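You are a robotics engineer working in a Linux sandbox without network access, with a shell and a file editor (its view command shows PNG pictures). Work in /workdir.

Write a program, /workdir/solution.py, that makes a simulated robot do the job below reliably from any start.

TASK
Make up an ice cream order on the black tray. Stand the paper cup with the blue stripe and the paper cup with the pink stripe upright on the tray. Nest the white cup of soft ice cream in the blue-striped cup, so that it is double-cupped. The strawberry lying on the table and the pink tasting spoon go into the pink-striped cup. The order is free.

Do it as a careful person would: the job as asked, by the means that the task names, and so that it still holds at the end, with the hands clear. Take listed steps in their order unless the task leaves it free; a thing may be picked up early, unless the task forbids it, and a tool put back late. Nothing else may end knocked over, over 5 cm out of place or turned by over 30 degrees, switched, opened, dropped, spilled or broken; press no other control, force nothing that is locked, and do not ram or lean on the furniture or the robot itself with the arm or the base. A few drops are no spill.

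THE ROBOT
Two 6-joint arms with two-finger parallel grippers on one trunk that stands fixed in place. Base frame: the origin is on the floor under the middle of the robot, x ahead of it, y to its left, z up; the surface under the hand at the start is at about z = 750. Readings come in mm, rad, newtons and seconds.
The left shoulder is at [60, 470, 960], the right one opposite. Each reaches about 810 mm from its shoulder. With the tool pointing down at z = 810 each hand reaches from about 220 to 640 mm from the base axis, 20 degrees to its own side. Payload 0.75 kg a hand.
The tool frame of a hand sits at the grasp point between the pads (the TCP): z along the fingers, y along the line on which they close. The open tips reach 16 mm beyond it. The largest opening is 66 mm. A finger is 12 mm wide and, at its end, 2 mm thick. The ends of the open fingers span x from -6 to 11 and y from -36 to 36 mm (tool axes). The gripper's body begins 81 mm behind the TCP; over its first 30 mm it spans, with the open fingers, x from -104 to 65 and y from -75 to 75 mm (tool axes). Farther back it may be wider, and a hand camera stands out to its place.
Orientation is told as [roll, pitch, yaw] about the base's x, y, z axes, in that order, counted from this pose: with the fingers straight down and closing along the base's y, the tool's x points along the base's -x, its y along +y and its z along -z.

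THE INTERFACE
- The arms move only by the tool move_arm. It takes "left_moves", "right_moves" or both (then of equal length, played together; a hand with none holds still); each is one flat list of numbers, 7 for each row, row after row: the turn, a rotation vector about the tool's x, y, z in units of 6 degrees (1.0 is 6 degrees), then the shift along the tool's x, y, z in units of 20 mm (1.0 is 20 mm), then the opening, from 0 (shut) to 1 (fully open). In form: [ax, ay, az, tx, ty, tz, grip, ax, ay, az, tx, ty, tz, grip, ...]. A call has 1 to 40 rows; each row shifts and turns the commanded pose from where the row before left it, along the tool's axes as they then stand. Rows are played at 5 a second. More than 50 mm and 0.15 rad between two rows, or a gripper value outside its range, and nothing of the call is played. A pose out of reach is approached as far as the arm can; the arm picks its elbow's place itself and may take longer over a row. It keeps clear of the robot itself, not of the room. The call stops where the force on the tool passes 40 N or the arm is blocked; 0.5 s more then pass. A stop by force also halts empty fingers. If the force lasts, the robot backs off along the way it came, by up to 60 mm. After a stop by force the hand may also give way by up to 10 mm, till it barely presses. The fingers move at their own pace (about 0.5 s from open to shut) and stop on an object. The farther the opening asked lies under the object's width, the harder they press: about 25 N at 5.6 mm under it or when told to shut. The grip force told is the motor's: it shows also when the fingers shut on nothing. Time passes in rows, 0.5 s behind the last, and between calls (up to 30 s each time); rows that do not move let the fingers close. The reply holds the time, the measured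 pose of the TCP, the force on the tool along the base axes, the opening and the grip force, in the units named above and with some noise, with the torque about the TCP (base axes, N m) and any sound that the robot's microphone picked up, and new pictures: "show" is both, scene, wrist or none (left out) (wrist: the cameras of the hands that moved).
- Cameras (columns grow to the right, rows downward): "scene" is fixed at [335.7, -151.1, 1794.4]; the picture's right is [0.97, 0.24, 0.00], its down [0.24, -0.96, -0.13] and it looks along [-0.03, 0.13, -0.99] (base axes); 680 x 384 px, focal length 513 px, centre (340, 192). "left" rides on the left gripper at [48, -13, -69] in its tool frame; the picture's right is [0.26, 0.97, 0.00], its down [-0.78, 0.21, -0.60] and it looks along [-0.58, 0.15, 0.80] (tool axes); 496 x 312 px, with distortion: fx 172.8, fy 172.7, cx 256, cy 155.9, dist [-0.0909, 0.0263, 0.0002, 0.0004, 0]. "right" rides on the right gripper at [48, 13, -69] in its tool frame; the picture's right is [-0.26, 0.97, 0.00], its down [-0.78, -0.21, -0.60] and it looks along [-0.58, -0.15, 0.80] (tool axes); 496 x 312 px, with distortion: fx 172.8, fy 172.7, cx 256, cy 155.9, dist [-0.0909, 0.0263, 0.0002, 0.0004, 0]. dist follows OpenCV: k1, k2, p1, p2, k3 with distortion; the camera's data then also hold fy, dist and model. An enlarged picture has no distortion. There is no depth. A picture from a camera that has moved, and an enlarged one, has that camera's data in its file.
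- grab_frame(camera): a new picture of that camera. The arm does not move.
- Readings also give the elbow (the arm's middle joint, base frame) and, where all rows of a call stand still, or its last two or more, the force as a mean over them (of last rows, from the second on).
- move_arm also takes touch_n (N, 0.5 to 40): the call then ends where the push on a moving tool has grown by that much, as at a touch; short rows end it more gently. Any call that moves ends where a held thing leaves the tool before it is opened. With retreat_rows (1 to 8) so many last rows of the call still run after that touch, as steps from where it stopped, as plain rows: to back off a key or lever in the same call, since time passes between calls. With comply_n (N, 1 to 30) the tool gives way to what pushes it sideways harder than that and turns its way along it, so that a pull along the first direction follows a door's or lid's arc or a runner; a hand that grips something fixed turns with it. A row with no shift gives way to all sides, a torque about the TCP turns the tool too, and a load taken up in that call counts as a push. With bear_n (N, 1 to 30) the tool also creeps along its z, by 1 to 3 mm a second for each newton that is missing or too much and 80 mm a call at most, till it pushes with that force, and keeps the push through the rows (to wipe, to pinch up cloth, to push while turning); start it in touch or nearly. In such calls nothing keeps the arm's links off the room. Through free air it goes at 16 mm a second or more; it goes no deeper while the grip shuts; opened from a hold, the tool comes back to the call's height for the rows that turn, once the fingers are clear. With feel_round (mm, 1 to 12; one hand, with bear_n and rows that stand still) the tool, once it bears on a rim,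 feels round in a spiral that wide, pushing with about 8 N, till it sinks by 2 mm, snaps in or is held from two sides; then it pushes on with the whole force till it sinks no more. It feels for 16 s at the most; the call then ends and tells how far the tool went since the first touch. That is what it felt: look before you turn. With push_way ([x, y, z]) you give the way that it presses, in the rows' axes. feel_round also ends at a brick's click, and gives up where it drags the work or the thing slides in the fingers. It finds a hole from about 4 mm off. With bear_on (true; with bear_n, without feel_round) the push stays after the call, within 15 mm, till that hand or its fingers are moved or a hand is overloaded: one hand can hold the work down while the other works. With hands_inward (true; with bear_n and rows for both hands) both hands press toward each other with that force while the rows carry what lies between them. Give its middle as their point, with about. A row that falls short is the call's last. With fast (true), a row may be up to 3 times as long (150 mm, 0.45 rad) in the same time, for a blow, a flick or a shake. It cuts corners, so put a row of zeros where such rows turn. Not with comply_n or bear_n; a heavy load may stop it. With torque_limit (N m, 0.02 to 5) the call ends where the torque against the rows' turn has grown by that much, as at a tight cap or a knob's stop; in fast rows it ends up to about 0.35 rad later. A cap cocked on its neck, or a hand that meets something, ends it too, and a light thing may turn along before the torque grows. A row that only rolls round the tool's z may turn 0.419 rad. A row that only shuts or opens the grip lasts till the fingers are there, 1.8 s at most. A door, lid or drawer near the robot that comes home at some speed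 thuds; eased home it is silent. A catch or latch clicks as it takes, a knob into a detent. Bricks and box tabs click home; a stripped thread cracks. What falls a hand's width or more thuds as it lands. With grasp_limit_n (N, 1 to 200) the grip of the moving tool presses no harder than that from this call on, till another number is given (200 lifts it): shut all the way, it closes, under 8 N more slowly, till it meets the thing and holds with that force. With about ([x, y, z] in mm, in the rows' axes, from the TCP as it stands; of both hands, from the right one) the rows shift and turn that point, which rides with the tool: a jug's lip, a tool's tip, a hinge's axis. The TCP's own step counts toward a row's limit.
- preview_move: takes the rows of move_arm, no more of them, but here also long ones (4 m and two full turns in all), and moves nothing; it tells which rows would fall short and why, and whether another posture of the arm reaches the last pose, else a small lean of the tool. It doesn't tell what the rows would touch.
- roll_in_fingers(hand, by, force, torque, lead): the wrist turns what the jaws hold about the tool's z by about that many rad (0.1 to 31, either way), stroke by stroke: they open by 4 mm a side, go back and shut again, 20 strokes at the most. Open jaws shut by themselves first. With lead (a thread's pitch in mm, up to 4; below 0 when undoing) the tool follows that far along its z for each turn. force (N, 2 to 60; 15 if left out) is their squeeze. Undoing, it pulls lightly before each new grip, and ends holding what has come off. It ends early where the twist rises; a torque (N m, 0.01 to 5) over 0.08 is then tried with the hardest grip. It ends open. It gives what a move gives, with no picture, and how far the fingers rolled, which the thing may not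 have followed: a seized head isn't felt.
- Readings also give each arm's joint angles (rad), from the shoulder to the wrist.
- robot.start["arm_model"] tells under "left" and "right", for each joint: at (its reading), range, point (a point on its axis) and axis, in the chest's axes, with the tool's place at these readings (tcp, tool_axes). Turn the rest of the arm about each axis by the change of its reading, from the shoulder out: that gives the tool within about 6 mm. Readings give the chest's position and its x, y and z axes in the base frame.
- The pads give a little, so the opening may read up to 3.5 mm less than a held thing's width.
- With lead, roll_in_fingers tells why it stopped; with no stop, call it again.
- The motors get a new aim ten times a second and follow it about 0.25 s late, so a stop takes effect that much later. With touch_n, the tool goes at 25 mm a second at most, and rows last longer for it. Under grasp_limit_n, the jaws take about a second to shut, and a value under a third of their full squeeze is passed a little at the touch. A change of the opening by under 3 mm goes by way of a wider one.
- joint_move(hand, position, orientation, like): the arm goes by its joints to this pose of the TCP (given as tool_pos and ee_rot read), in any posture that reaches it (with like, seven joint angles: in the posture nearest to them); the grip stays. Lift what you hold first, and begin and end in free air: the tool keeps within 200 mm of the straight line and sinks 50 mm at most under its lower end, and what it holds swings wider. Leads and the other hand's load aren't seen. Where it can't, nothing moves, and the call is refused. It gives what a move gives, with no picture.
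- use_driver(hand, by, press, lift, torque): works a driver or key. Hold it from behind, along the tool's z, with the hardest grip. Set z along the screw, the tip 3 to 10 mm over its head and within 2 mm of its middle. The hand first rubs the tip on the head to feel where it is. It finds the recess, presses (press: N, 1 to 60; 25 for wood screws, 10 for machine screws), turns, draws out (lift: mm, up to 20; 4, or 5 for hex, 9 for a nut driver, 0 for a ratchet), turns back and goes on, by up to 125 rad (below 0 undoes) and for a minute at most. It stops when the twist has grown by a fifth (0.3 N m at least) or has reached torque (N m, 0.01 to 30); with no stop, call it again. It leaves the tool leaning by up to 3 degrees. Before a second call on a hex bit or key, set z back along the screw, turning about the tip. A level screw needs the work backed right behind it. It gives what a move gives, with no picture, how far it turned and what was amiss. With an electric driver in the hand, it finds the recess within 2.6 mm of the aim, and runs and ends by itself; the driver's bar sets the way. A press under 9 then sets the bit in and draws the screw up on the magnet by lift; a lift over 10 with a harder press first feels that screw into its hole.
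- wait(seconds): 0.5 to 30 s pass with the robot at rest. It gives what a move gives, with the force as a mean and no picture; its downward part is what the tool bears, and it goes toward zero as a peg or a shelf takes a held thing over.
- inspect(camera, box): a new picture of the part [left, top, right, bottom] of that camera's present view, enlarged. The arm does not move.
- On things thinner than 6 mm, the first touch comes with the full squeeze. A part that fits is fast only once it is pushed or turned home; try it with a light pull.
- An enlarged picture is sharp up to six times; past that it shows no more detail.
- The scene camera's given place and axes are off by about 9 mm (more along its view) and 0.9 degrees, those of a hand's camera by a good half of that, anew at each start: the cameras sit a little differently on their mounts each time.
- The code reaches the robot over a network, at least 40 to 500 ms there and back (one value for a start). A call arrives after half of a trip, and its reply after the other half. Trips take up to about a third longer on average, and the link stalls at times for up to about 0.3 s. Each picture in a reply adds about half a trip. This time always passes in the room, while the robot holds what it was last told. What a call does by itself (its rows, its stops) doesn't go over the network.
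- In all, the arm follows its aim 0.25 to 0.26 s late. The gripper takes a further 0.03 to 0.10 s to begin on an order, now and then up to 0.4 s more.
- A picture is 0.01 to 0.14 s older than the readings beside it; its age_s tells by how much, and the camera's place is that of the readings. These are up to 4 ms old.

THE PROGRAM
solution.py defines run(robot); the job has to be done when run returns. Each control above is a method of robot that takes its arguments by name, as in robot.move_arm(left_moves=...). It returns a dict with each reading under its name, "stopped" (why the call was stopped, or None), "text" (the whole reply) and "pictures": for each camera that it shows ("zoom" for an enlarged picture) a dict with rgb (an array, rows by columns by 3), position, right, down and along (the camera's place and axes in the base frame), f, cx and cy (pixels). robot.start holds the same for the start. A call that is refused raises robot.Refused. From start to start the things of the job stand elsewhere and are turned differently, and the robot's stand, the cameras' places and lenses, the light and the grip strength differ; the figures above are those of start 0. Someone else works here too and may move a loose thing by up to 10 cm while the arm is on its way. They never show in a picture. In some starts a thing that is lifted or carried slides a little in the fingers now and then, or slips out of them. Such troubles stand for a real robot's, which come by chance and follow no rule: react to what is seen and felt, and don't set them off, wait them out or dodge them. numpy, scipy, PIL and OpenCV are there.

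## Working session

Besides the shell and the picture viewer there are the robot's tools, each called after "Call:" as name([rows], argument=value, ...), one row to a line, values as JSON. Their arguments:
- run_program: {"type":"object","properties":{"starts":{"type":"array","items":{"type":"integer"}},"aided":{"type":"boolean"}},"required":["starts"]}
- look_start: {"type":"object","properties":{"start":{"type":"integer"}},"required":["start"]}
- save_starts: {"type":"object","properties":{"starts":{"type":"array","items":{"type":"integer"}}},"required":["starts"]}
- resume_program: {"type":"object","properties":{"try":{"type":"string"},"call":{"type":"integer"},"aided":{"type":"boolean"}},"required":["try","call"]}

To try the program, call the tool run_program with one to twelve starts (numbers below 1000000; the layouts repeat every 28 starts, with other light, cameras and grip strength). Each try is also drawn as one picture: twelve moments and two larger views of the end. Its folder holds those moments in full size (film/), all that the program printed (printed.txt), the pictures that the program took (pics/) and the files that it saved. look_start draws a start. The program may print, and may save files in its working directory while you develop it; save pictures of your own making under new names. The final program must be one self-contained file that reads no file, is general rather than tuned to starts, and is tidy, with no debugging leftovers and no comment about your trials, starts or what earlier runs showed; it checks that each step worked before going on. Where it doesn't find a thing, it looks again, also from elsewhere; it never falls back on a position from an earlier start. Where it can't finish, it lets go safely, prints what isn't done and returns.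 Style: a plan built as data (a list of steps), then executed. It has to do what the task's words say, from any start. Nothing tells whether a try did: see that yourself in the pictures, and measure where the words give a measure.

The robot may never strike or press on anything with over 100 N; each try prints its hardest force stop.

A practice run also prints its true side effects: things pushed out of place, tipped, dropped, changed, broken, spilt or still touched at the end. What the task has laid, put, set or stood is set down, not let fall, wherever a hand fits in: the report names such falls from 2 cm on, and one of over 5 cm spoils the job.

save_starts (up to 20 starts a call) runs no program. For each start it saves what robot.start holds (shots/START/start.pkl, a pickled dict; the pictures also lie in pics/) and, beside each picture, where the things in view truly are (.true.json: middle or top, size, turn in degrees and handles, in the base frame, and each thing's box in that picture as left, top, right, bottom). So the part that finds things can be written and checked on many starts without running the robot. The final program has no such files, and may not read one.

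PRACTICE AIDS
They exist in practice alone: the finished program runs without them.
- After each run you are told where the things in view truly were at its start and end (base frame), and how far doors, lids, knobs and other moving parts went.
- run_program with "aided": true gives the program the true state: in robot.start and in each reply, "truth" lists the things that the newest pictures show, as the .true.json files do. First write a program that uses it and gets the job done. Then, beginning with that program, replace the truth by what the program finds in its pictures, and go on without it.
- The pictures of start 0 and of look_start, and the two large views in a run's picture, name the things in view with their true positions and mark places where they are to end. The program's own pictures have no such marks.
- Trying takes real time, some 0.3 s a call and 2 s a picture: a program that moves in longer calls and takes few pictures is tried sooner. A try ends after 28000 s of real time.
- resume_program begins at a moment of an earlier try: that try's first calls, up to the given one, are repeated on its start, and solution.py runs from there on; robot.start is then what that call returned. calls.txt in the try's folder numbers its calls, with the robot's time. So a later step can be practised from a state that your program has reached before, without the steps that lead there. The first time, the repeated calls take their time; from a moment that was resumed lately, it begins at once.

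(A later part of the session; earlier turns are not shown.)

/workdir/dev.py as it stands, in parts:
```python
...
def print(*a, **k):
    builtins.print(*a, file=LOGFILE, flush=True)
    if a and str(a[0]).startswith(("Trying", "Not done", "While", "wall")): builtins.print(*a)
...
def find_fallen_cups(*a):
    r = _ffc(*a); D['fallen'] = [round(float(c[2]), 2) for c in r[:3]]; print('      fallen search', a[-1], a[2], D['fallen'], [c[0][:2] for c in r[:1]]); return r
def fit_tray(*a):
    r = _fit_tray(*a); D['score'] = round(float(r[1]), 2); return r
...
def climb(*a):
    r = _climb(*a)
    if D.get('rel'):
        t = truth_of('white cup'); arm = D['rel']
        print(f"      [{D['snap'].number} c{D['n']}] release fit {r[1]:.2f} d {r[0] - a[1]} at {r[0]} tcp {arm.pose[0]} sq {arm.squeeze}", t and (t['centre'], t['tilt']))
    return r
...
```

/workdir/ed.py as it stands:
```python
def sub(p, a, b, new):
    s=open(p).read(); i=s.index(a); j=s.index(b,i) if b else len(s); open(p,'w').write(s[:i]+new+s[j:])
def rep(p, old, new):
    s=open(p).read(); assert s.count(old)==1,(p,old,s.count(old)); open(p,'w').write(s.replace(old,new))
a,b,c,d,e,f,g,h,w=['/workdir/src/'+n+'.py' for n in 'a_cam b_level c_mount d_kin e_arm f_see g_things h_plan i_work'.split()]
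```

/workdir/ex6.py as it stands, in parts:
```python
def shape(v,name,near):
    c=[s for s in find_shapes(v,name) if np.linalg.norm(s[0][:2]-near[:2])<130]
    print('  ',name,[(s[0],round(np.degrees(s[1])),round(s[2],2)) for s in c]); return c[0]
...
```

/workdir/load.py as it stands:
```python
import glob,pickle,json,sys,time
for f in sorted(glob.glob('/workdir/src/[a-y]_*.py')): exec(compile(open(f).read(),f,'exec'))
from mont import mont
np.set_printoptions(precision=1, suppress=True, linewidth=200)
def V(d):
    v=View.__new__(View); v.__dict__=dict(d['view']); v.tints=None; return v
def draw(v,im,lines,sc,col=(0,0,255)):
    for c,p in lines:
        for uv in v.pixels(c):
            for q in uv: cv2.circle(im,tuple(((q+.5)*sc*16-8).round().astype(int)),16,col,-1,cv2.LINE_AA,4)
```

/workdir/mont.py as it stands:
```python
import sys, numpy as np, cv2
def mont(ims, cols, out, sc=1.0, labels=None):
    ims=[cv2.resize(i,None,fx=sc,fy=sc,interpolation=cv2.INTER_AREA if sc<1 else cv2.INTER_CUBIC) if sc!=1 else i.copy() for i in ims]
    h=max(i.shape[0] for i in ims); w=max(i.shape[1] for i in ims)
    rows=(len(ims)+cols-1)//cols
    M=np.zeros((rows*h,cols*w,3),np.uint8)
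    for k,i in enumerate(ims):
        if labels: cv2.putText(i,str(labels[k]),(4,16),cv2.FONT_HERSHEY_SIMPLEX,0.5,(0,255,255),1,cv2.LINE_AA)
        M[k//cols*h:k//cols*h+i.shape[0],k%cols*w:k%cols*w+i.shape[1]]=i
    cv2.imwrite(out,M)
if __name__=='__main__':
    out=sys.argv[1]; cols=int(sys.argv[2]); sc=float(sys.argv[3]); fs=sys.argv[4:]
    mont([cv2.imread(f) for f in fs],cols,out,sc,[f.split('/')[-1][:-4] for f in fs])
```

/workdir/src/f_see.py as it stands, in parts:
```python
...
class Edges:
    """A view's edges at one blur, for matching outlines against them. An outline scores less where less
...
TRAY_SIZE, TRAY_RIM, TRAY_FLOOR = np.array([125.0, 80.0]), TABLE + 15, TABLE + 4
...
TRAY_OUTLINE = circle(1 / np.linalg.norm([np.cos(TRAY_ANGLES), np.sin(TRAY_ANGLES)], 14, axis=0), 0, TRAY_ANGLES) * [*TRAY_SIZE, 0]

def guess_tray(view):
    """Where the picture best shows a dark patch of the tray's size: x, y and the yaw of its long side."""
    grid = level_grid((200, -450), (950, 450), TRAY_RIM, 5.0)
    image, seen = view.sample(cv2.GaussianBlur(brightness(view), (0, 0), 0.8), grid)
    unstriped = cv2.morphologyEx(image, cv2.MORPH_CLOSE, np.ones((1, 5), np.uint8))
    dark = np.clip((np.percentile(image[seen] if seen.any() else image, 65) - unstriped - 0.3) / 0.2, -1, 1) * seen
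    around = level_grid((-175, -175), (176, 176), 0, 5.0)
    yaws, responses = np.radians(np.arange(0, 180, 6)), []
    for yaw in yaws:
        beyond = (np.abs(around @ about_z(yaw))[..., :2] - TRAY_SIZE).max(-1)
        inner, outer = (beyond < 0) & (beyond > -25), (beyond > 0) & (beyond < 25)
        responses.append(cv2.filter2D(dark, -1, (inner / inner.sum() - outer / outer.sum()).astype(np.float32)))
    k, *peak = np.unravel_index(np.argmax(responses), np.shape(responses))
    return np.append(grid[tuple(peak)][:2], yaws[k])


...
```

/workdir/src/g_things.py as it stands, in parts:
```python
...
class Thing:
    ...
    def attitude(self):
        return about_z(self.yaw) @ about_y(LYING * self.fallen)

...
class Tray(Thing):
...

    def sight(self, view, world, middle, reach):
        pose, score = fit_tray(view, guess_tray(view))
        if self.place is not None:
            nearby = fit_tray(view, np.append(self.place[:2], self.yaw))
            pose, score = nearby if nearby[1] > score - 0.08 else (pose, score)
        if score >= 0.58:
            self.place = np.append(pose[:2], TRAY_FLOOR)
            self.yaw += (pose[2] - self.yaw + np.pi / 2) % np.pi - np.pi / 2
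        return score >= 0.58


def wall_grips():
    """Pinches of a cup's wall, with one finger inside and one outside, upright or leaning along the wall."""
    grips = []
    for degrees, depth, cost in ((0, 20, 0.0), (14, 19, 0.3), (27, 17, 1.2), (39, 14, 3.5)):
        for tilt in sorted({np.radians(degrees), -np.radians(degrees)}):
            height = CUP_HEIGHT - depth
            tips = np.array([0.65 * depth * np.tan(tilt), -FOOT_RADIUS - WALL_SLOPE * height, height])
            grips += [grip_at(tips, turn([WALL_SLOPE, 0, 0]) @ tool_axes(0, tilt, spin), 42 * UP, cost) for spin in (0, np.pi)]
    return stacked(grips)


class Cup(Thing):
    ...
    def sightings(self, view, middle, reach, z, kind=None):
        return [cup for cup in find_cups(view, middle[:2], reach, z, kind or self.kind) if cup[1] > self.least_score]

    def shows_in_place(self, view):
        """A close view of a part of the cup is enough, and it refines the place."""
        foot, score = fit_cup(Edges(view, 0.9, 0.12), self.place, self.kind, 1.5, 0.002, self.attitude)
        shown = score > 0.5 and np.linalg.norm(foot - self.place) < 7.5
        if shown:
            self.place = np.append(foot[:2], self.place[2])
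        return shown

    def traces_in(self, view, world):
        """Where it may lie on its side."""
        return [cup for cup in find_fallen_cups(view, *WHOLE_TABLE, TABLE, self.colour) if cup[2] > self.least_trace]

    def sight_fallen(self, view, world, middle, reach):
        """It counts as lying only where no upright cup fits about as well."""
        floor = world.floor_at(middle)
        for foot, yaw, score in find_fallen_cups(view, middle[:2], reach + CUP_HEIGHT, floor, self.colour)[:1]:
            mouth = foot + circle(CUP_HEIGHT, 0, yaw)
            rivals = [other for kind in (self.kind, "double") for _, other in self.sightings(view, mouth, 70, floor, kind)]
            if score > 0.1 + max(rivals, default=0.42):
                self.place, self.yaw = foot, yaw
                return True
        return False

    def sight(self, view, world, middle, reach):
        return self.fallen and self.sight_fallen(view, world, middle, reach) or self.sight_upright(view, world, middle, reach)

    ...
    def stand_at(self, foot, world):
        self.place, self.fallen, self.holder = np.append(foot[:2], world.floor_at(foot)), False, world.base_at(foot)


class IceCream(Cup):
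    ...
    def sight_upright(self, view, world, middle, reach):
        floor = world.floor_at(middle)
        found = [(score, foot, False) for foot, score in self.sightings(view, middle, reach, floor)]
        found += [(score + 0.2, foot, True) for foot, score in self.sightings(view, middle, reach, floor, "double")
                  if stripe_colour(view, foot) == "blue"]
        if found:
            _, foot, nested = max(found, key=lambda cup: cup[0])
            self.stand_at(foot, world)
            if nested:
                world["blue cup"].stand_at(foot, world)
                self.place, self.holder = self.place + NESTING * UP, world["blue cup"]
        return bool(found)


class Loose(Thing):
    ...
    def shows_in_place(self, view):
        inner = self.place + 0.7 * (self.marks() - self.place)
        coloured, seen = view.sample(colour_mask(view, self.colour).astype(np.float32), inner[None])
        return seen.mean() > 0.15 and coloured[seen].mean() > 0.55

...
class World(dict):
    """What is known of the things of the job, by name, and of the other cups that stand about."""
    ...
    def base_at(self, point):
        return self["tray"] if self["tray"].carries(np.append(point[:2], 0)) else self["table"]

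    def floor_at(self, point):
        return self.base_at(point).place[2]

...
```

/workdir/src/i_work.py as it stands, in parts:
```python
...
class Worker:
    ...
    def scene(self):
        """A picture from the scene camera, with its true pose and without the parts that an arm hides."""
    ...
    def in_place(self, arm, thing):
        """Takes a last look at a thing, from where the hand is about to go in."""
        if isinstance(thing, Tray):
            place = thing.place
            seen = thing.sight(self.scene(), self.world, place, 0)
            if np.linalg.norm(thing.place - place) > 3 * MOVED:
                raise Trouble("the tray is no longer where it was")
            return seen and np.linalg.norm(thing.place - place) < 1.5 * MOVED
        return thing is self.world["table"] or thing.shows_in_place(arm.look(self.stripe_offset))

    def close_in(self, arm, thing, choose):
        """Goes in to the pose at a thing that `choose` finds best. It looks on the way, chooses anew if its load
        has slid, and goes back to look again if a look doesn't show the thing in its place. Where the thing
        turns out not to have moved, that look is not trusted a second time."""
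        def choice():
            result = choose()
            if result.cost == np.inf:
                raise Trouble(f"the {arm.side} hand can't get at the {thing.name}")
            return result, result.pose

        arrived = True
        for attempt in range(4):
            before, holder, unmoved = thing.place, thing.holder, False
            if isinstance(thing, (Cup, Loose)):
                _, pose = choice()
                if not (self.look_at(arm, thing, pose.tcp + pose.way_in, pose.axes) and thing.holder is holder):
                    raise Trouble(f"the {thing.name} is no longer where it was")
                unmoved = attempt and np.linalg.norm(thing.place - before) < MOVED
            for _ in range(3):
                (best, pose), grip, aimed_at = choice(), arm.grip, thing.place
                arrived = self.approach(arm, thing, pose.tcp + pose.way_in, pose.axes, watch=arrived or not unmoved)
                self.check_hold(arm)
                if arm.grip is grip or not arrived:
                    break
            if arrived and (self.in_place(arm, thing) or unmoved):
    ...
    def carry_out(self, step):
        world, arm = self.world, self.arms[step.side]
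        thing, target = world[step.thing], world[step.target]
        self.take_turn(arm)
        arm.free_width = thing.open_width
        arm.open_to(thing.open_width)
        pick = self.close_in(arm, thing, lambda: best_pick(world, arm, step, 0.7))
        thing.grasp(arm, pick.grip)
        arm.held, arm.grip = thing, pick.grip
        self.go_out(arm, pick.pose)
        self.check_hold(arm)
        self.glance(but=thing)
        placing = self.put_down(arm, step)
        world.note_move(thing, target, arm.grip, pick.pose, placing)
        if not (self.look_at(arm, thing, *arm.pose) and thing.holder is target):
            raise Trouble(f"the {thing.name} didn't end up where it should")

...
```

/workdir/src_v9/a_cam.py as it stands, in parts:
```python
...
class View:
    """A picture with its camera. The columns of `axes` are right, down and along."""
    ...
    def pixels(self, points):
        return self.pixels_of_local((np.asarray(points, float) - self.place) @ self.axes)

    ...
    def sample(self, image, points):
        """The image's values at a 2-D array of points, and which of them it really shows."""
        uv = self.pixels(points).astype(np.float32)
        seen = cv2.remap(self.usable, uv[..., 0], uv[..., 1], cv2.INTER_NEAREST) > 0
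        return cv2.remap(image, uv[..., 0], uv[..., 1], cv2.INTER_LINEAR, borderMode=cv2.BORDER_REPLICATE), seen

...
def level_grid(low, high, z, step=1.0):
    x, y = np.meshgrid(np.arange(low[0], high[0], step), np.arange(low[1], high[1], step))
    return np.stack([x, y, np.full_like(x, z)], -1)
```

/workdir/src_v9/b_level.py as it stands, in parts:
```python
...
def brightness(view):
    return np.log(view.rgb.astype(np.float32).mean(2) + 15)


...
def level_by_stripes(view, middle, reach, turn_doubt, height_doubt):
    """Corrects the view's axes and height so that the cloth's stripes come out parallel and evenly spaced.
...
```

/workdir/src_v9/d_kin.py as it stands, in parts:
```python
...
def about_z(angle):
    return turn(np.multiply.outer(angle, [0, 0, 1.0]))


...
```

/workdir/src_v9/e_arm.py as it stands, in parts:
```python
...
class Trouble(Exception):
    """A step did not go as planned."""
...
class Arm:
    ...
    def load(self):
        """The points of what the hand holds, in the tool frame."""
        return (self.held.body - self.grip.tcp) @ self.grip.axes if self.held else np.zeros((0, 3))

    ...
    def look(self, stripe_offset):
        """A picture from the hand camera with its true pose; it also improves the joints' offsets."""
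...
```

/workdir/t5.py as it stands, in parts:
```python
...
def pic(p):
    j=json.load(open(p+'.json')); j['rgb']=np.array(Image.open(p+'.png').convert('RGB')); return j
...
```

```bash
cd /workdir; cat > t331.py <<'E'
from load import *
D=pickle.load(open('runs/063_start331/views.pkl','rb'))
ims=[]
for n in (48,112,114):
    d=D[n]; v=V(d); t=[t for t in d['truth'] if t['name']=='serving tray'][0]
    true=np.array([*t['centre'][:2],np.radians(t['yaw']+90)])
    im=v.rgb[...,::-1].copy(); im[v.usable==0]=(im[v.usable==0]*0.6+np.array([60,0,0])).astype(np.uint8)
    im=cv2.resize(im,None,fx=3,fy=3,interpolation=cv2.INTER_CUBIC)
    for p,col in ((fit_tray(v,guess_tray(v)),(0,0,255)),(fit_tray(v,true+[1,3.5,0]),(0,255,0)),((true+[1,3.5,0],0),(0,255,255))):
        print(n,p[0]-true,p[1]); x=p[0]
        draw(v,im,[((TRAY_OUTLINE@about_z(x[2]).T+[x[0],x[1],TRAY_RIM])[None],0)],3,col)
    c=(v.pixels(np.array([*true[:2],765]))*3).astype(int)
    ims.append(cv2.copyMakeBorder(im,300,300,300,300,0)[c[1]+50:c[1]+550,c[0]+20:c[0]+580])
cv2.imwrite('t331.png',np.hstack(ims))
E
OMP_NUM_THREADS=1 python3 t331.py
```

```text
48 [ -2.  -40.6  -4.6] 0.6929472
48 [-0.2  6.7  0. ] 0.6135483
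48 [1.  3.5 0. ] 0
112 [-17.2   5.8  -3.1] 0.7307225
112 [-10.8   0.9   0.1] 0.6668746
112 [1.  3.5 0. ] 0
114 [-16.8   5.8  -3.1] 0.69878554
114 [-8.4  2.3  0.1] 0.66032094
114 [1.  3.5 0. ] 0
```

View /workdir/t331.png

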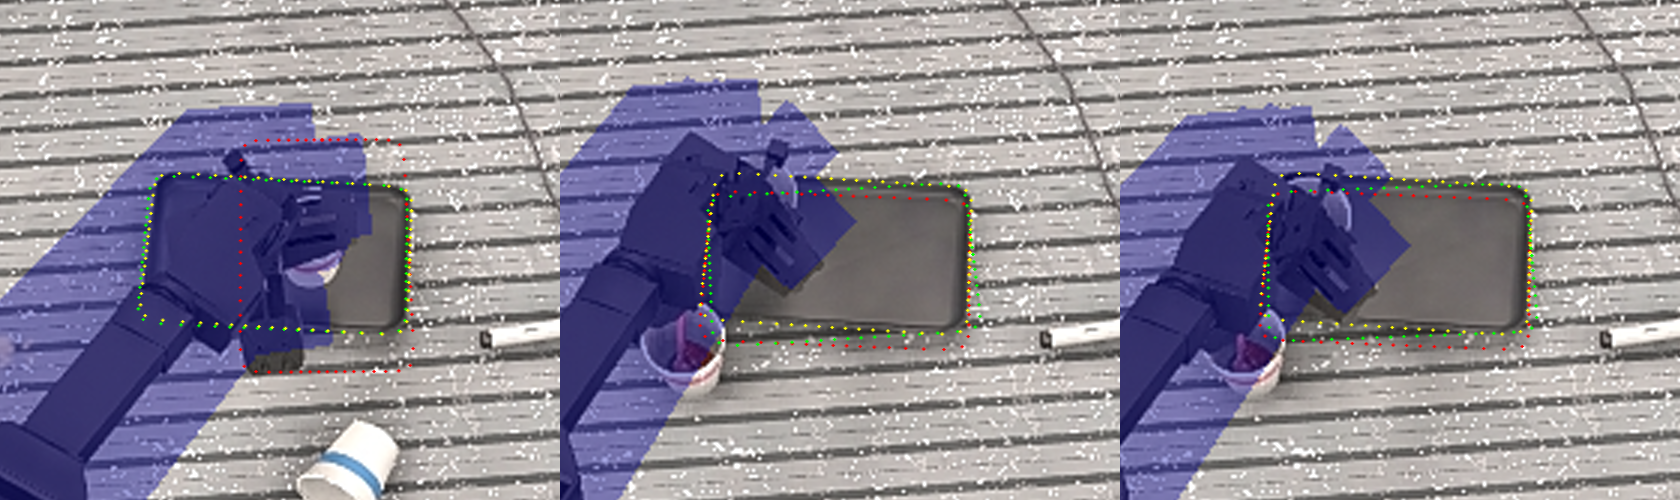

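```bash
cd /workdir; cat > trayset2.py <<'E'
from load import *
out=[]
for p in sorted(glob.glob('runs/0[456]*/views.pkl')):
    try: D=pickle.load(open(p,'rb'))
    except Exception as e: continue
    sc=[d for d in D if d['name'].endswith('scene') and d.get('truth') and 'matrix' in d['view']]
    if not sc: continue
    off=None
    for k,d in enumerate(sc):
        t=[t for t in d['truth'] if t['name']=='serving tray']
        if not t: continue
        true=np.array([*t[0]['centre'][:2],np.radians(t[0]['yaw']+90)])
        v=V(d); o=TRAY_OUTLINE@about_z(true[2]).T+[true[0],true[1],TRAY_RIM]
        seen=v.sample(v.usable,o[None])[1].mean()
        if off is None:
            x,s=fit_tray(v,true); off=x-true
        if seen<0.9 or k in (0,len(sc)-1): out.append(dict(view=d['view'],true=true+off,seen=seen,name=p.split('/')[1]+' '+d['name']))
print(len(out), np.percentile([d['seen'] for d in out],[0,5,10,25,50]).round(2).tolist()); pickle.dump(out,open('trayset2.pkl','wb'))
E
time OMP_NUM_THREADS=1 python3 trayset2.py; grep -h "tray: .*moved" runs/0[456]*/log.txt | awk '{for(i=1;i<=NF;i++) if($i=="moved") print int($(i+1)/4)*4}' | sort -n | uniq -c; grep -l "tray.*moved [0-9][0-9]\." runs/0[456]*/log.txt
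```

```text
132 [0.31, 0.47, 0.62, 0.71, 0.85]
     40 0
      4 4
      1 8
      1 16
      4 44
runs/063_start328/log.txt
runs/063_start331/log.txt
real	0m5.248s
user	0m3.810s
sys	0m1.089s
```

```bash
cd /workdir; ls runs/*/views.pkl | wc -l; grep -h "tray: .*moved" runs/*/log.txt | awk '{for(i=1;i<=NF;i++) if($i=="moved") print int($(i+1)/4)*4}' | sort -n | uniq -c;  grep -H "tray: .*moved [0-9][0-9]" runs/*/log.txt | cut -c1-150 | head -20; ls -la trayset.pkl; df -h . | tail -1
```

```text
73
    122 0
     25 4
      3 8
      1 16
      4 44
runs/063_start331/log.txt:      tray: found 0.61 [648.   89.4 754. ] in None  moved 44.2 err [ -2.  -40.6] yaw err -86
runs/063_start331/log.txt:      tray: found 0.61 [647.6  89.4 754. ] in None  moved 44.9 err [ -2.4 -40.6] yaw err -85
runs/063_start331/log.txt:      tray: found 0.61 [648.   89.6 754. ] in None  moved 44.3 err [ -2.  -40.4] yaw err -85
runs/063_start331/log.txt:      tray: found 0.61 [648.2  89.8 754. ] in None  moved 44.3 err [ -1.8 -40.2] yaw err -86
runs/063_start331/log.txt:      tray: found 0.72 [633.  137.8 754. ] in None  moved 17.5 err [-17.    7.8] yaw err 2
runs/063_start331/log.txt:      tray: found 0.66 [641.4 132.  754. ] in None  moved 10.2 err [-8.6  2. ] yaw err 7
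/dev/vda        252G  7.1G   75G   9% /ls: cannot access 'trayset.pkl': No such file or directory
```

```bash
cd /workdir; cp -r src src_v10a; python3 - <<'E'
from ed import *
sub(f,'def guess_tray(view):',None,'''TRAY_GRID = level_grid((150, -550), (1000, 550), TRAY_RIM, 5.0)


def dark_patches(view):
    """Over TRAY_GRID: 1 where the picture shows a wide dark patch, -1 on the cloth, and 0 out of its sight."""
    image, seen = view.sample(cv2.GaussianBlur(brightness(view), (0, 0), 0.8), TRAY_GRID)
    unstriped = cv2.morphologyEx(image, cv2.MORPH_CLOSE, np.ones((1, 5), np.uint8))
    return np.clip((np.percentile(image[seen] if seen.any() else image, 65) - unstriped - 0.3) / 0.2, -1, 1) * seen


def guess_tray(view):
    """Where the picture best shows a dark patch of the tray's size: x, y and the yaw of its long side."""
    around, dark = level_grid((-175, -175), (176, 176), 0, 5.0), dark_patches(view)
    dark[(TRAY_GRID[..., 0] < 200) | (np.abs(TRAY_GRID[..., 1]) > 450)] = 0
    yaws, responses = np.radians(np.arange(0, 180, 6)), []
    for yaw in yaws:
        beyond = (np.abs(around @ about_z(yaw))[..., :2] - TRAY_SIZE).max(-1)
        inner, outer = (beyond < 0) & (beyond > -25), (beyond > 0) & (beyond < 25)
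        responses.append(cv2.filter2D(dark, -1, (inner / inner.sum() - outer / outer.sum()).astype(np.float32)))
    k, *peak = np.unravel_index(np.argmax(responses), np.shape(responses))
    return np.append(TRAY_GRID[tuple(peak)][:2], yaws[k])


def fit_tray(view, pose):
    """The tray's x, y and yaw near a guess, and how well it matches there: by its rim, and by being dark
    inside it and not outside. A stripe of the cloth looks much like a rim, so the fit begins at several places."""
    dark, margins = np.float32(dark_patches(view)), np.array([-18, -8, 8, 18])
    bands = np.vstack([TRAY_OUTLINE * np.append(1 + margin / TRAY_SIZE, 0) for margin in margins])
    sides = np.repeat(np.sign(margins), len(TRAY_OUTLINE))

    def match(blur):
        edges = Edges(view, blur, 0.5)

        def score(x):
            rim, band = (points @ np.swapaxes(about_z(x[:, 2]), 1, 2) + np.insert(x[:, None, :2], 2, TRAY_RIM, -1)
                         for points in (TRAY_OUTLINE, bands))
            shown = cv2.remap(dark, np.float32(band - TRAY_GRID[0, 0])[..., :2] / 5, None, cv2.INTER_LINEAR)
            wrong = np.maximum(sides * shown, 0).sum(1) / np.maximum(np.abs(shown).sum(1), 0.3 * len(sides))
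            return edges.match([(rim, "dark")]) - WRONG * wrong
        return score

    coarse, fine = match(2.0), match(1.0)
    starts = [climb(coarse, pose + [x, y, 0], [3, 3, 0.025], 2)[0] for x in (0, -20, 20) for y in (0, -20, 20)]
    return max((climb(fine, start, [1, 1, 0.008], 2) for start in starts), key=lambda fit: fit[1])
WRONG = 1.0
''')
E
cat > trayt2.py <<'E'
from load import *
import load
S=pickle.load(open('trayset2.pkl','rb'))
for W in map(float,sys.argv[1:]):
    load.WRONG=W; res=[]; t=time.time()
    for d in S:
        v=V(d); g=guess_tray(v); p,s=fit_tray(v,g); p2,s2=fit_tray(v,d['true'])
        def err(p):
            e=p-d['true']; e[2]=np.degrees((e[2]+np.pi/2)%np.pi-np.pi/2); return e
        e,e2=err(p),err(p2); res.append((s,s2,np.hypot(*e[:2]),np.hypot(*e2[:2])))
        if np.hypot(*e[:2])>6 or abs(e[2])>3 or np.hypot(*e2[:2])>6 or s2<0.5: print(d['name'],f"seen {d['seen']:.2f} free {s:.2f}",e,f'near {s2:.2f}',e2)
    res=np.array(res); print('W',W,len(res),np.percentile(res[:,1],[0,5,25,50,75]).round(2).tolist(),np.percentile(res[:,3],[50,90,99,100]),(time.time()-t)/len(S))
E
(OMP_NUM_THREADS=1 python3 trayt2.py 0 > o0.txt &  OMP_NUM_THREADS=1 python3 trayt2.py 1 > o1.txt; wait); cat o0.txt o1.txt
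```

```text
056_start311 43 c125 scene seen 0.31 free 0.29 [ -6.6  53.4 -72.5] near 0.57 [ 3.2 -0.8  3.6]
056_start400291 43 c127 scene seen 0.55 free 0.75 [ 27.2  43.4 -89.2] near 0.96 [ 1.4 -0.8 -0.3]
063_start331 48 c136 scene seen 0.35 free 0.69 [ -2.8 -44.2 -84.7] near 0.61 [-1.2  3.2  2.4]
063_start331 62 c172 scene seen 0.35 free 0.70 [ -3.2 -44.2 -84.2] near 0.61 [-1.2  3.2  2.1]
063_start331 76 c205 scene seen 0.37 free 0.72 [ -2.8 -44.  -84.4] near 0.61 [1.  2.  0.5]
063_start331 91 c241 scene seen 0.35 free 0.71 [ -2.6 -43.8 -85.1] near 0.61 [-1.2  3.2  2.4]
063_start331 112 c290 scene seen 0.65 free 0.73 [-18.    2.2   2.4] near 0.72 [-18.    3.2   2.9]
063_start331 114 c293 scene seen 0.63 free 0.70 [-17.6   2.2   2.4] near 0.69 [-17.8   3.2   2.7]
W 0.0 132 [0.57, 0.68, 0.85, 0.9, 0.92] [ 1.4  3.6 14.  18.3] 0.5013008569226121
056_start311 43 c125 scene seen 0.31 free 0.13 [-24.   33.  -65.2] near 0.53 [3.2 0.8 4.5]
056_start400291 43 c127 scene seen 0.55 free 0.49 [ 26.8  43.6 -88.9] near 0.78 [ 3.2 -2.2  2.6]
063_start327 37 c96 scene seen 0.71 free 0.81 [-0.6  2.6  0.9] near 0.75 [ 9.4  2.4 -0.8]
063_start329 34 c96 scene seen 0.74 free 0.85 [ 3.4 -1.4  3.6] near 0.85 [ 3.2 -1.4  3.7]
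063_start331 48 c136 scene seen 0.35 free 0.54 [ -2.6 -44.  -84.9] near 0.58 [1.6 1.2 0.8]
063_start331 62 c172 scene seen 0.35 free 0.56 [ -2.4 -43.4 -85.1] near 0.58 [-1.2  3.2  2.5]
063_start331 76 c205 scene seen 0.37 free 0.57 [ -2.6 -43.8 -84.9] near 0.59 [-1.2  3.2  2.6]
063_start331 91 c241 scene seen 0.35 free 0.56 [ -2.6 -43.6 -85.1] near 0.59 [-1.2  3.2  2.4]
063_start331 112 c290 scene seen 0.65 free 0.61 [-18.    1.8   2.6] near 0.61 [-17.8   3.2   2.8]
063_start331 114 c293 scene seen 0.63 free 0.60 [-8.8 -1.6  7.5] near 0.60 [-9.2 -1.4  7.4]
W 1.0 132 [0.53, 0.59, 0.78, 0.84, 0.89] [ 1.4  3.8  9.6 18.1] 0.504225062601494
```

```bash
cd /workdir; cat > t331.py <<'E'
from load import *
D=pickle.load(open('runs/063_start331/views.pkl','rb'))
ims=[]
for d in D:
    if d['name'].endswith('scene'):
        t=[t for t in d['truth'] if t['name']=='serving tray']; print(d['name'],t and (t[0]['centre'],t[0]['yaw'],t[0]['tilt']), d['view']['place'], np.degrees(Rotation.from_matrix(d['view']['axes']@D[0]['view']['axes'].T).as_rotvec()).round(2).tolist())
for n in (0,112):
    d=D[n]; v=V(d); t=[t for t in d['truth'] if t['name']=='serving tray'][0]
    true=np.array([*t['centre'][:2],np.radians(t['yaw']+90)])
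    im=v.rgb[...,::-1].copy()
    im=cv2.resize(im,None,fx=5,fy=5,interpolation=cv2.INTER_CUBIC)
    x=true+[1,3.5,0]; draw(v,im,[((TRAY_OUTLINE@about_z(x[2]).T+[x[0],x[1],TRAY_RIM])[None],0)],5,(0,255,255))
    c=(v.pixels(np.array([*true[:2],765]))*5).astype(int)
    ims.append(cv2.copyMakeBorder(im,400,400,400,400,0)[c[1]+120:c[1]+680,c[0]+20:c[0]+780])
cv2.imwrite('t331.png',np.hstack(ims))
E
OMP_NUM_THREADS=1 python3 t331.py
```

```text
0 c3 scene ([650.0, 130.0, 758.0], 172.0, 0) [  78.6  175.2 1749.3] [0.0, 0.0, 0.0]
8 c33 scene ([650.0, 130.0, 758.0], 172.0, 0) [  78.7  175.2 1749.3] [-0.0, 0.0, -0.0]
18 c59 scene ([650.0, 130.0, 758.0], 172.0, 0) [  78.9  175.2 1749.1] [-0.04, 0.01, -0.02]
29 c87 scene ([650.0, 130.0, 758.0], 172.0, 0) [  78.6  175.2 1749.1] [-0.01, -0.01, -0.01]
45 c130 scene ([650.0, 130.0, 758.0], 172.0, 0) [  78.7  175.2 1749.1] [-0.03, 0.0, -0.02]
48 c136 scene ([650.0, 130.0, 758.0], 172.0, 0) [  78.9  175.2 1749.3] [-0.02, 0.01, -0.02]
52 c151 scene ([650.0, 130.0, 758.0], 172.0, 0) [  78.7  175.2 1749.3] [-0.0, 0.01, -0.0]
60 c168 scene ([650.0, 130.0, 758.0], 172.0, 0) [  78.9  175.2 1749.5] [-0.02, 0.02, -0.01]
62 c172 scene ([650.0, 130.0, 758.0], 172.0, 0) [  78.9  175.2 1749.4] [-0.02, 0.02, -0.01]
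65 c183 scene ([650.0, 130.0, 758.0], 172.0, 0) [  78.6  175.2 1749.2] [-0.01, -0.0, -0.0]
74 c202 scene ([650.0, 130.0, 758.0], 172.0, 0) [  78.8  175.2 1749.2] [-0.03, 0.01, -0.02]
76 c205 scene ([650.0, 130.0, 758.0], 172.0, 0) [  78.9  175.2 1749.4] [-0.02, 0.02, -0.01]
79 c216 scene ([650.0, 130.0, 758.0], 172.0, 0) [  78.6  175.2 1749.2] [-0.0, -0.0, -0.0]
89 c238 scene ([650.0, 130.0, 758.0], 172.0, 0) [  78.9  175.2 1749.3] [-0.03, 0.01, -0.02]
91 c241 scene ([650.0, 130.0, 758.0], 172.0, 0) [  78.8  175.2 1749.2] [-0.02, 0.01, -0.02]
94 c252 scene ([650.0, 130.0, 758.0], 172.0, 0) [  78.7  175.2 1749.3] [-0.0, 0.01, -0.0]
109 c284 scene ([650.0, 130.0, 758.0], 172.0, 0) [  78.8  175.2 1749.2] [-0.02, 0.01, -0.01]
112 c290 scene ([650.0, 130.0, 758.0], 172.0, 0) [  78.8  175.2 1749.2] [-0.03, 0.0, -0.02]
114 c293 scene ([650.0, 130.0, 758.0], 172.0, 0) [  79.   175.2 1749.5] [-0.02, 0.02, -0.02]
124 c326 scene ([651.0, 130.0, 758.0], 172.0, 0) [  79.8  175.2 1751. ] [-0.0, 0.09, -0.0]
131 c346 scene ([651.0, 130.0, 758.0], 172.0, 0) [  78.7  175.2 1749.3] [-0.01, 0.01, -0.0]
```

View /workdir/t331.png

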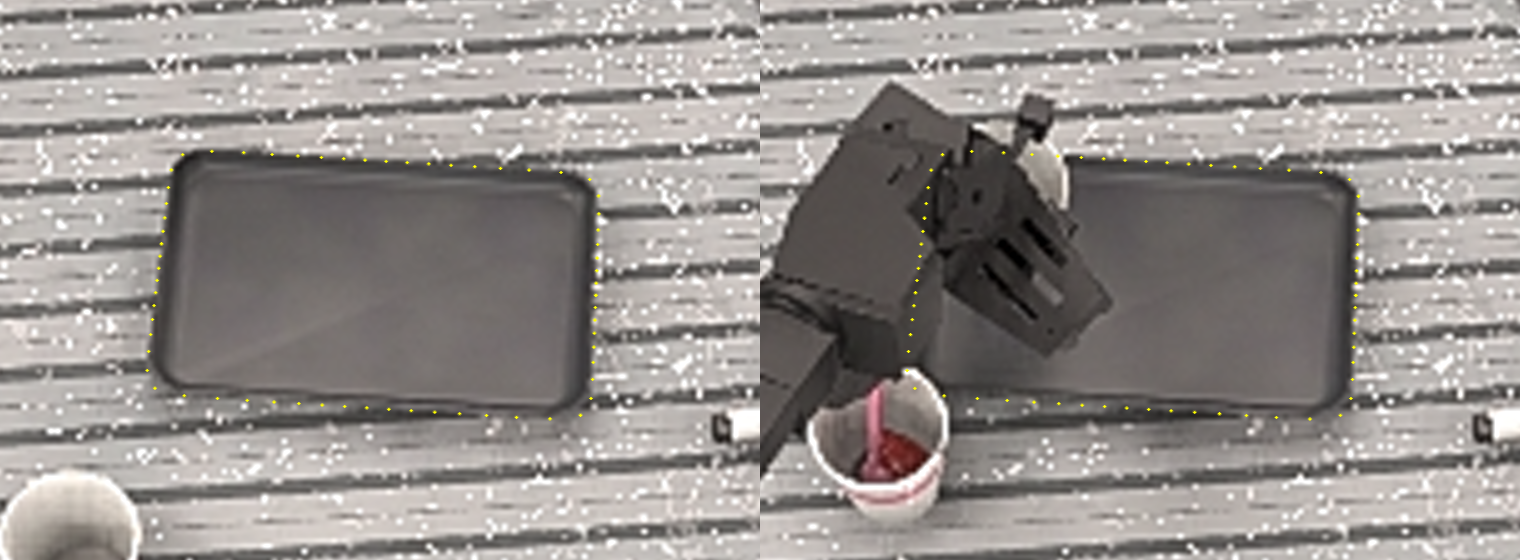

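```bash
cd /workdir; python3 - <<'E'
from ed import *
sub(f,'def fit_tray(view, pose):',None,'''def tray_match(view, blur):
    """A score for the tray's poses (x, y, yaw): how well the rim matches, and that it is dark inside and not outside."""
    edges, dark, margins = Edges(view, blur, 0.5), np.float32(dark_patches(view)), np.array([-18, -8, 8, 18])
    bands = np.vstack([TRAY_OUTLINE * np.append(1 + margin / TRAY_SIZE, 0) for margin in margins])
    sides = np.repeat(np.sign(margins), len(TRAY_OUTLINE))

    def score(x):
        rim, band = (points @ np.swapaxes(about_z(x[:, 2]), 1, 2) + np.insert(x[:, None, :2], 2, TRAY_RIM, -1)
                     for points in (TRAY_OUTLINE, bands))
        shown = cv2.remap(dark, np.float32(band - TRAY_GRID[0, 0])[..., :2] / 5, None, cv2.INTER_LINEAR)
        wrong = np.maximum(sides * shown, 0).sum(1) / np.maximum(np.abs(shown).sum(1), 0.3 * len(sides))
        return edges.match([(rim, "dark")]) - wrong
    return score


def fit_tray(view, pose):
    """The tray's x, y and yaw near a guess, and how well it matches there. A stripe of the cloth looks much
    like a rim, so the fit begins at several places."""
    coarse, fine = tray_match(view, 2.0), tray_match(view, 1.0)
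    starts = [climb(coarse, pose + [x, y, 0], [3, 3, 0.025], 2)[0] for x in (0, -20, 20) for y in (0, -20, 20)]
    return max((climb(fine, start, [1, 1, 0.008], 2) for start in starts), key=lambda fit: fit[1])
''')
E
cat > trayt3.py <<'E'
from load import *
S=pickle.load(open('trayset2.pkl','rb'))[int(sys.argv[1])::2]; rng=np.random.default_rng(1); out=[]
for d in S:
    v=V(d); g=guess_tray(v); p,s=fit_tray(v,g); m=tray_match(v,1.0)
    def loc(x): return climb(m,x,[1,1,0.006],1)[1]
    for k in range(5):
        r=0 if k==0 else rng.uniform(25,100); a=rng.uniform(0,7); x=d['true']+[r*np.cos(a),r*np.sin(a),0]
        p2,s2=fit_tray(v,x); best=(p2,s2) if s2>s-0.08 else (p,s)
        out.append((r,loc(x),best[1],np.hypot(*(best[0]-d['true'])[:2]),d['seen'],d['name']))
pickle.dump(out,open(f'tt{sys.argv[1]}.pkl','wb'))
E
(OMP_NUM_THREADS=1 python3 trayt3.py 0 &  OMP_NUM_THREADS=1 python3 trayt3.py 1; wait); python3 - <<'E'
import pickle,numpy as np
o=pickle.load(open('tt0.pkl','rb'))+pickle.load(open('tt1.pkl','rb')); A=np.array([x[:5] for x in o]); np.set_printoptions(precision=2,suppress=True)
st=A[A[:,0]==0]; mv=A[A[:,0]>0]
print('still: local',np.percentile(st[:,1],[0,1,5,25,50]),'gap',np.percentile(st[:,2]-st[:,1],[50,90,95,99,100]))
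print('moved: local',np.percentile(mv[:,1],[50,90,95,99,100]),'gap',np.percentile(mv[:,2]-mv[:,1],[0,1,5,25,50]),'best',np.percentile(mv[:,2],[0,1,5,25]))
print(mv[np.argsort(mv[:,2]-mv[:,1])[:12]]); print(mv[mv[:,3]>9]); print(st[np.argsort(st[:,1])[:8]])
E
```

```text
still: local [0.52 0.56 0.59 0.78 0.84] gap [0.   0.01 0.01 0.03 0.03]
moved: local [-0.31  0.04  0.14  0.31  0.45] gap [0.11 0.42 0.65 0.94 1.12] best [0.13 0.49 0.58 0.79]
[[ 56.1    0.38   0.49  24.41   0.55]
 [ 99.12   0.01   0.4  109.84   0.31]
 [ 39.01   0.28   0.68   2.22   1.  ]
 [ 57.58   0.15   0.57  43.88   0.37]
 [ 52.62   0.13   0.56  43.68   0.35]
 [ 26.84   0.33   0.76   2.96   0.68]
 [ 26.84   0.37   0.79   2.69   1.  ]
 [ 30.78   0.45   0.91   1.32   0.69]
 [ 26.25   0.22   0.7    1.18   1.  ]
 [ 26.25   0.32   0.81   1.03   0.85]
 [ 95.57  -0.39   0.13  40.8    0.31]
 [ 77.02  -0.13   0.4   58.7    0.31]]
[[ 93.12  -0.41   0.54  44.08   0.35]
 [ 47.53  -0.15   0.54  44.08   0.35]
 [ 51.71  -0.28   0.54  44.08   0.35]
 [ 87.55  -0.48   0.56  43.47   0.35]
 [ 62.24  -0.3    0.57  43.88   0.37]
 [ 57.58   0.15   0.57  43.88   0.37]
 [ 53.78  -0.15   0.57  43.88   0.37]
 [ 94.77  -0.15   0.57  43.88   0.37]
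 [ 61.29  -0.31   0.56  43.68   0.35]
 [ 52.62   0.13   0.56  43.68   0.35]
 [ 93.61  -0.29   0.56  43.68   0.35]
 [ 77.02  -0.13   0.4   58.7    0.31]
 [ 48.17  -0.11   0.47  21.07   0.31]
 [ 95.57  -0.39   0.13  40.8    0.31]
 [ 99.12   0.01   0.4  109.84   0.31]
 [ 76.39  -0.15   0.49  51.18   0.55]
 [ 53.92  -0.12   0.49  51.18   0.55]
 [ 56.1    0.38   0.49  24.41   0.55]
 [ 61.29  -0.35   0.61  18.09   0.65]
 [ 51.98  -0.29   0.59   9.49   0.65]
 [ 52.62  -0.02   0.61  18.09   0.65]
 [ 93.61  -0.17   0.61  18.09   0.65]]
[[0.   0.52 0.53 3.3  0.31]
 [0.   0.56 0.56 1.   1.  ]
 [0.   0.57 0.6  9.31 0.63]
 [0.   0.57 0.58 2.72 1.  ]
 [0.   0.58 0.58 3.88 1.  ]
 [0.   0.59 0.58 3.42 0.35]
 [0.   0.59 0.59 3.42 0.35]
 [0.   0.59 0.59 3.42 0.37]]
```

```bash
cd /workdir; python3 - <<'E'
from ed import *
sub(g,'    def sight(self, view, world, middle, reach):\n        pose, score = fit_tray','def wall_grips','''    def shows_in_place(self, view):
        """As much of it as is in sight has to match."""
        seen = view.sample(view.usable, self.place[None, None] + TRAY_OUTLINE @ self.attitude.T)[1].mean()
        return climb(tray_match(view, 1.0), np.append(self.place[:2], self.yaw), [1, 1, 0.006], 1)[1] >= min(0.4, seen - 0.1)

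    def sight(self, view, world, middle, reach):
        pose, score = fit_tray(view, guess_tray(view))
        if score > 0.45:
            self.place, self.yaw = np.append(pose[:2], TRAY_FLOOR), pose[2]
        return score > 0.45


''')
sub(w,'        if isinstance(thing, Tray):\n            place','    def close_in','''        if isinstance(thing, Tray) and not thing.shows_in_place(self.scene()):
            raise Trouble("the tray is no longer where it was")
        return not isinstance(thing, (Cup, Loose)) or thing.shows_in_place(arm.look(self.stripe_offset))

''')
rep(f,"    dark[(TRAY_GRID[..., 0] < 200) | (np.abs(TRAY_GRID[..., 1]) > 450)] = 0\n","")
rep(f,"level_grid((150, -550), (1000, 550), TRAY_RIM, 5.0)","level_grid((200, -450), (950, 450), TRAY_RIM, 5.0)")
E
cat t5.py | head -30; cat > trayt4.py <<'E'
from load import *
from t5 import pic
res=[]
for r in sorted(glob.glob('runs/05[7-9]_*')+glob.glob('runs/06[0-2]_*'))[int(sys.argv[1])::2]:
    ps=sorted(glob.glob(r+'/pics/*_scene.png'))
    if len(ps)<4: continue
    vs=[View(pic(p[:-4])) for p in (ps[1],ps[-1])]
    for v in vs: level_by_stripes(v,np.array([500.0, 0]), np.array([350, 600]), 0.015, 10)
    (p1,s1),(p2,s2)=(fit_tray(v,guess_tray(v)) for v in vs)
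    print(r[5:],f'{s1:.2f} {s2:.2f}',p1[:2],(p2-p1)[:2],round(np.degrees((p2[2]-p1[2]+np.pi/2)%np.pi-np.pi/2)))
E
(OMP_NUM_THREADS=1 python3 trayt4.py 0 >o0.txt &  OMP_NUM_THREADS=1 python3 trayt4.py 1 > o1.txt; wait); sort -k3 o0.txt o1.txt | awk 'NR<=12'; wc -l o0.txt o1.txt; python3 - <<'E'
import re
for l in open('o0.txt').readlines()+open('o1.txt').readlines():
    x=[float(a) for a in re.findall(r'-?\d+\.?\d*',l.split(' ',1)[1])]
    if abs(x[4])>4 or abs(x[5])>4 or abs(x[6])>2: print('diff',l,end='')
E
```

```text
from load import *
from PIL import Image
def pic(p):
    j=json.load(open(p+'.json')); j['rgb']=np.array(Image.open(p+'.png').convert('RGB')); return j
if __name__=='__main__':
    r='runs/049_start400291/pics/'
    v=View(pic(r+'194_scene')); print(level_by_stripes(v,np.array([500.0, 0]), np.array([350, 600]), 0.015, 10))
    print(guess_tray(v), fit_tray(v,guess_tray(v)))
    w=World(); w.take_in(v)
    for t in w.found(): print(t.name,t.place,t.yaw,t.holder and t.holder.name, getattr(t,'colour',None))
062_start600291 0.81 0.58 [534.6 -18. ] [-0.4  0.8] 0
062_start600030 0.84 0.65 [552.8 -94.2] [-0.8 -1.4] -1
057_start500291 0.89 0.66 [ 627.8 -121.4] [-2.   0.4] 0
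057_start500030 0.88 0.67 [482.4  69.2] [-0.2 -2.8] 2
058_start500320 0.92 0.68 [495.6  -4.8] [-1.8 -0.8] 0
062_start600320 0.78 0.71 [ 543.  -130.2] [ 1.  -2.2] -1
057_start500146 0.89 0.72 [ 531.6 -100.2] [-1.6 -0.2] 0
062_start600117 0.91 0.73 [483.4  34.6] [0.2 0.4] 0
057_start500059 0.92 0.73 [632.2 -99. ] [ 0.6 -0.6] 0
057_start500175 0.84 0.76 [515.8 -25.6] [0.2 0.6] 0
062_start600204 0.84 0.77 [433.  -89.6] [-1.6  4. ] -1
062_start600233 0.84 0.77 [568.2 -27.6] [-0.8  0.4] 0
  13 o0.txt
  12 o1.txt
  25 total
diff 057_start500204 0.89 0.85 [468.4 -65.6] [91.4 19.6] 1
```

```bash
cd /workdir; cat fs.py; cat fset.py; grep -n "Trying" runs/057_start500204/printed.txt; cat runs/057_start500204/printed.txt
```

```text
from load import *
def trial(v,name,c,rng):
    w=World(); cup=w[name]; cup.place=np.append(c[:2]+rng.normal(0,15,2),774); cup.fallen=True
    return cup,cup.sight_fallen(v,w,cup.place,115)
rng=np.random.default_rng(0)
if sys.argv[1]=='pos':
    for d in pickle.load(open('fset.pkl','rb')):
        v=V(d); t=d['t']; c=np.array(t['centre']); name='white cup' if 'white' in t['name'] else 'pink cup'
        sl=np.degrees(np.arccos((v.place-c)[2]/np.linalg.norm(v.place-c)))
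        if d['kind']=='scene':
            tr=World()[name].traces_in(v,None); print(d['name'],'traces',[(np.round(x[0][:2]-c[:2]),round(float(x[2]),2)) for x in tr]); continue
        if sl>45: continue
        cup,ok=trial(v,name,c,rng)
        print(d['name'],name,f'slant {sl:.0f}',ok,*((cup.place+cup.attitude[:,2]*(54 if 'white' in name else 35.5)-c,f'yaw {np.degrees(cup.yaw):.0f}') if ok else ()))
else:
    n=Counter()
    for p in sorted(glob.glob('runs/056_*/views.pkl')+glob.glob('runs/058_*/views.pkl')+glob.glob('runs/03[56]_*/views.pkl')):
        for d in pickle.load(open(p,'rb')):
            if any(k in d['name'] for k in ('snap','zoom','scene')) or d.get('held') or any('cup' in t['name'] and t['tilt']>20 for t in d['truth']): continue
            v=V(d)
            for name,nm in (('white cup','white'),('pink cup','pink s'),('blue cup','blue s')):
                for t in [t for t in d['truth'] if nm in t['name'] and 'cup' in t['name']]:
                    c=np.array(t['centre']); dist=np.linalg.norm(v.place-c); sl=np.degrees(np.arccos((v.place-c)[2]/dist))
                    if dist<420 and sl<45:
                        cup,ok=trial(v,name,c,rng); n[name]+=1
                        if ok: print('FALSE',p,d['name'],name,round(sl),round(dist),c,v.sample(v.usable,(c+circle(35,30.,AROUND))[None])[1].mean())
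    print(n)
from load import *
out=[]
for p in sorted(glob.glob('runs/04[78]*/views.pkl')+glob.glob('runs/056_start311/views.pkl')+glob.glob('runs/05[7-9]*/views.pkl')+glob.glob('runs/06*/views.pkl')):
    try: D=pickle.load(open(p,'rb'))
    except Exception: continue
    last={}
    for d in D:
        v=V(d); kind='scene' if 'scene' in d['name'] else 'zoom' if 'zoom' in d['name'] else 'hand'
        for t in d.get('truth') or []:
            if 'cup' in t['name'] and 60<t['tilt']<110 and t['centre'][2]<800 and 'snap' not in d['name']:
                c=np.array(t['centre']); share=v.sample(v.usable,(c+circle(35,0.,AROUND))[None])[1].mean()
                key=(t['name'],kind,tuple((c/8).round()),tuple((v.place/20).round()),tuple((v.matrix[:2,2]/40).round()))
                if share>0.7 and key not in last and (kind!='hand' or np.linalg.norm(v.place-c)<450):
                    last[key]=1; out.append(dict(view=d['view'],t=t,kind=kind,name=p.split('/')[1][9:]+' '+d['name']))
pickle.dump(out,open('fset.pkl','wb')); ims=[]
for d in out:
    v=V(d); c=np.array(d['t']['centre']); sc=90/(60*v.matrix[0,0]/np.linalg.norm(c-v.place))*0.8
    im=cv2.resize(cv2.cvtColor(v.rgb,cv2.COLOR_RGB2BGR),None,fx=sc,fy=sc); ims.append(cv2.getRectSubPix(im,(190,190),tuple(map(float,v.pixels(c)*sc))))
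print(len(out),Counter((d['kind'],d['t']['name'][:5]) for d in out)); print(out[0]['t'])
k=max(1,len(ims)//40); mont(ims[::k][:48],8,'t.png',1,[d['name'] for d in out][::k][:48])
1:Trying again: the spoon didn't end up where it should.
2:Trying again: the pink cup slipped from the left hand.
3:Trying again: the tray is no longer where it was.
Trying again: the spoon didn't end up where it should.
Trying again: the pink cup slipped from the left hand.
Trying again: the tray is no longer where it was.
```

```bash
cd /workdir; python3 - <<'E'
from ed import *
rep(g,"                self.place, self.yaw = foot, yaw\n                return True","                self.place, self.yaw, self.fallen, self.holder = foot, yaw, True, world.base_at(foot)\n                return True")
rep(g,'''        floor = world.floor_at(middle)
        found = [(score, foot, False)''','''        """The cream of a fallen cup may pass for a poor sighting of an upright one."""
        floor = world.floor_at(middle)
        found = [(score, foot, False)''')
rep(g,'''        if found:
            _, foot, nested = max(found, key=lambda cup: cup[0])
            self.stand_at(foot, world)
''','''        score, foot, nested = max(found, key=lambda cup: cup[0], default=(0, None, False))
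        if found and not (score < 0.6 and self.sight_fallen(view, world, foot, 0)):
            self.stand_at(foot, world)
''')
rep(w,"pose.axes) and thing.holder is holder):","pose.axes) and thing.holder is holder\n                        and (thing.stands or not arm.held)):")
rep(w,"*arm.pose) and thing.holder is target):","*arm.pose) and thing.stands and thing.holder is target):")
E
cat > fs2.py <<'E'
from load import *
n=Counter(); part=int(sys.argv[1])
for p in sorted(glob.glob('runs/0[56]*/views.pkl'))[part::2]:
    for d in pickle.load(open(p,'rb')):
        if any(k in d['name'] for k in ('snap','zoom')) or d.get('held'): continue
        for t in [t for t in d['truth'] if t['name']=='small white ice cream cup' and t['centre'][2]<820]:
            v=V(d); c=np.array(t['centre']); dist=np.linalg.norm(v.place-c); sc='scene' in d['name']
            if (dist<420 or sc) and (t['tilt']>60 or t['tilt']<5 and t['centre'][2]<812):
                w=World(); cup=w['white cup']; m=np.append(c[:2],750)
                f=cup.sightings(v,m,115,750)
                if f and f[0][1]<0.6:
                    ok=cup.sight(v,w,m,115); n[sc,t['tilt']>60,cup.fallen]+=1
                    if (t['tilt']>60)!=cup.fallen: print(p,d['name'],t['tilt'],f[0][1],cup.fallen,[round(float(x[2]),2) for x in find_fallen_cups(v,f[0][0][:2],72,750,None)])
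print(n)
E
time (OMP_NUM_THREADS=1 python3 fs2.py 0 >o0.txt &  OMP_NUM_THREADS=1 python3 fs2.py 1 > o1.txt; wait); cat o0.txt o1.txt
```

```text
Counter({(False, False, False): 8, (True, False, False): 8})
runs/063_start326/views.pkl 70 c205 right 82 0.44064201691141563 False [0.38]
runs/063_start326/views.pkl 73 c211 right 82 0.4666267604649151 False [0.4]
runs/063_start326/views.pkl 74 c213 right 82 0.43509263787813285 False [0.16]
runs/063_start326/views.pkl 85 c236 right 82 0.4295230951678147 False [0.4]
runs/063_start326/views.pkl 88 c242 right 82 0.4510082443358244 False [0.29]
runs/063_start326/views.pkl 89 c244 right 82 0.44238972570939594 False [0.21]
runs/063_start326/views.pkl 100 c267 right 82 0.43420007340487354 False [0.37]
Counter({(True, True, True): 8, (False, True, False): 7, (True, False, False): 4, (False, False, False): 3, (False, True, True): 1})
real	1m26.076s
user	2m33.672s
sys	0m2.488s
```

```bash
cd /workdir; time (OMP_NUM_THREADS=1 timeout 560 python3 kin.py 0 14 >o0.txt 2>&1 &  OMP_NUM_THREADS=1 timeout 560 python3 kin.py 14 28 > o1.txt 2>&1; wait); cat o0.txt o1.txt | cut -c1-200
```

```text
0 OK  4s rows 709 looks 35 steps 5 high 107 
1 OK  11s rows 645 looks 36 steps 5 high 120 
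2 OK  3s rows 677 looks 44 steps 5 high 107 
3 OK  8s rows 688 looks 39 steps 5 high 107 
4 OK  7s rows 687 looks 45 steps 5 high 107 
5 OK  4s rows 649 looks 38 steps 5 high 107 
6 OK  3s rows 690 looks 39 steps 5 high 107 
7 OK  12s rows 751 looks 49 steps 6 high 107 
8 OK  4s rows 678 looks 37 steps 5 high 107 
9 OK  86s rows 755 looks 44 steps 6 high 107 
10 OK  4s rows 742 looks 46 steps 6 high 107 
11 OK  8s rows 681 looks 38 steps 5 high 127 
12 OK  4s rows 691 looks 37 steps 5 high 107 
13 OK  3s rows 660 looks 40 steps 5 high 120 
14 OK  5s rows 682 looks 40 steps 5 high 107 
15 OK  9s rows 678 looks 40 steps 5 high 107 
16 OK  3s rows 702 looks 42 steps 5 high 107 
17 OK  9s rows 688 looks 37 steps 5 high 127 
18 OK  13s rows 867 looks 44 steps 6 high 107 
19 OK  8s rows 672 looks 35 steps 5 high 107 
20 OK  12s rows 714 looks 41 steps 5 high 107 
21 OK  7s rows 782 looks 39 steps 5 high 107 
22 OK  11s rows 651 looks 50 steps 5 high 107 
23 OK  12s rows 646 looks 38 steps 5 high 107 
24 OK  8s rows 757 looks 35 steps 5 high 107 
25 OK  4s rows 657 looks 37 steps 5 high 107 
26 OK  9s rows 697 looks 36 steps 5 high 107 
27 OK  4s rows 672 looks 40 steps 5 high 178 
real	2m42.660s
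user	4m29.364s
sys	0m2.814s
```

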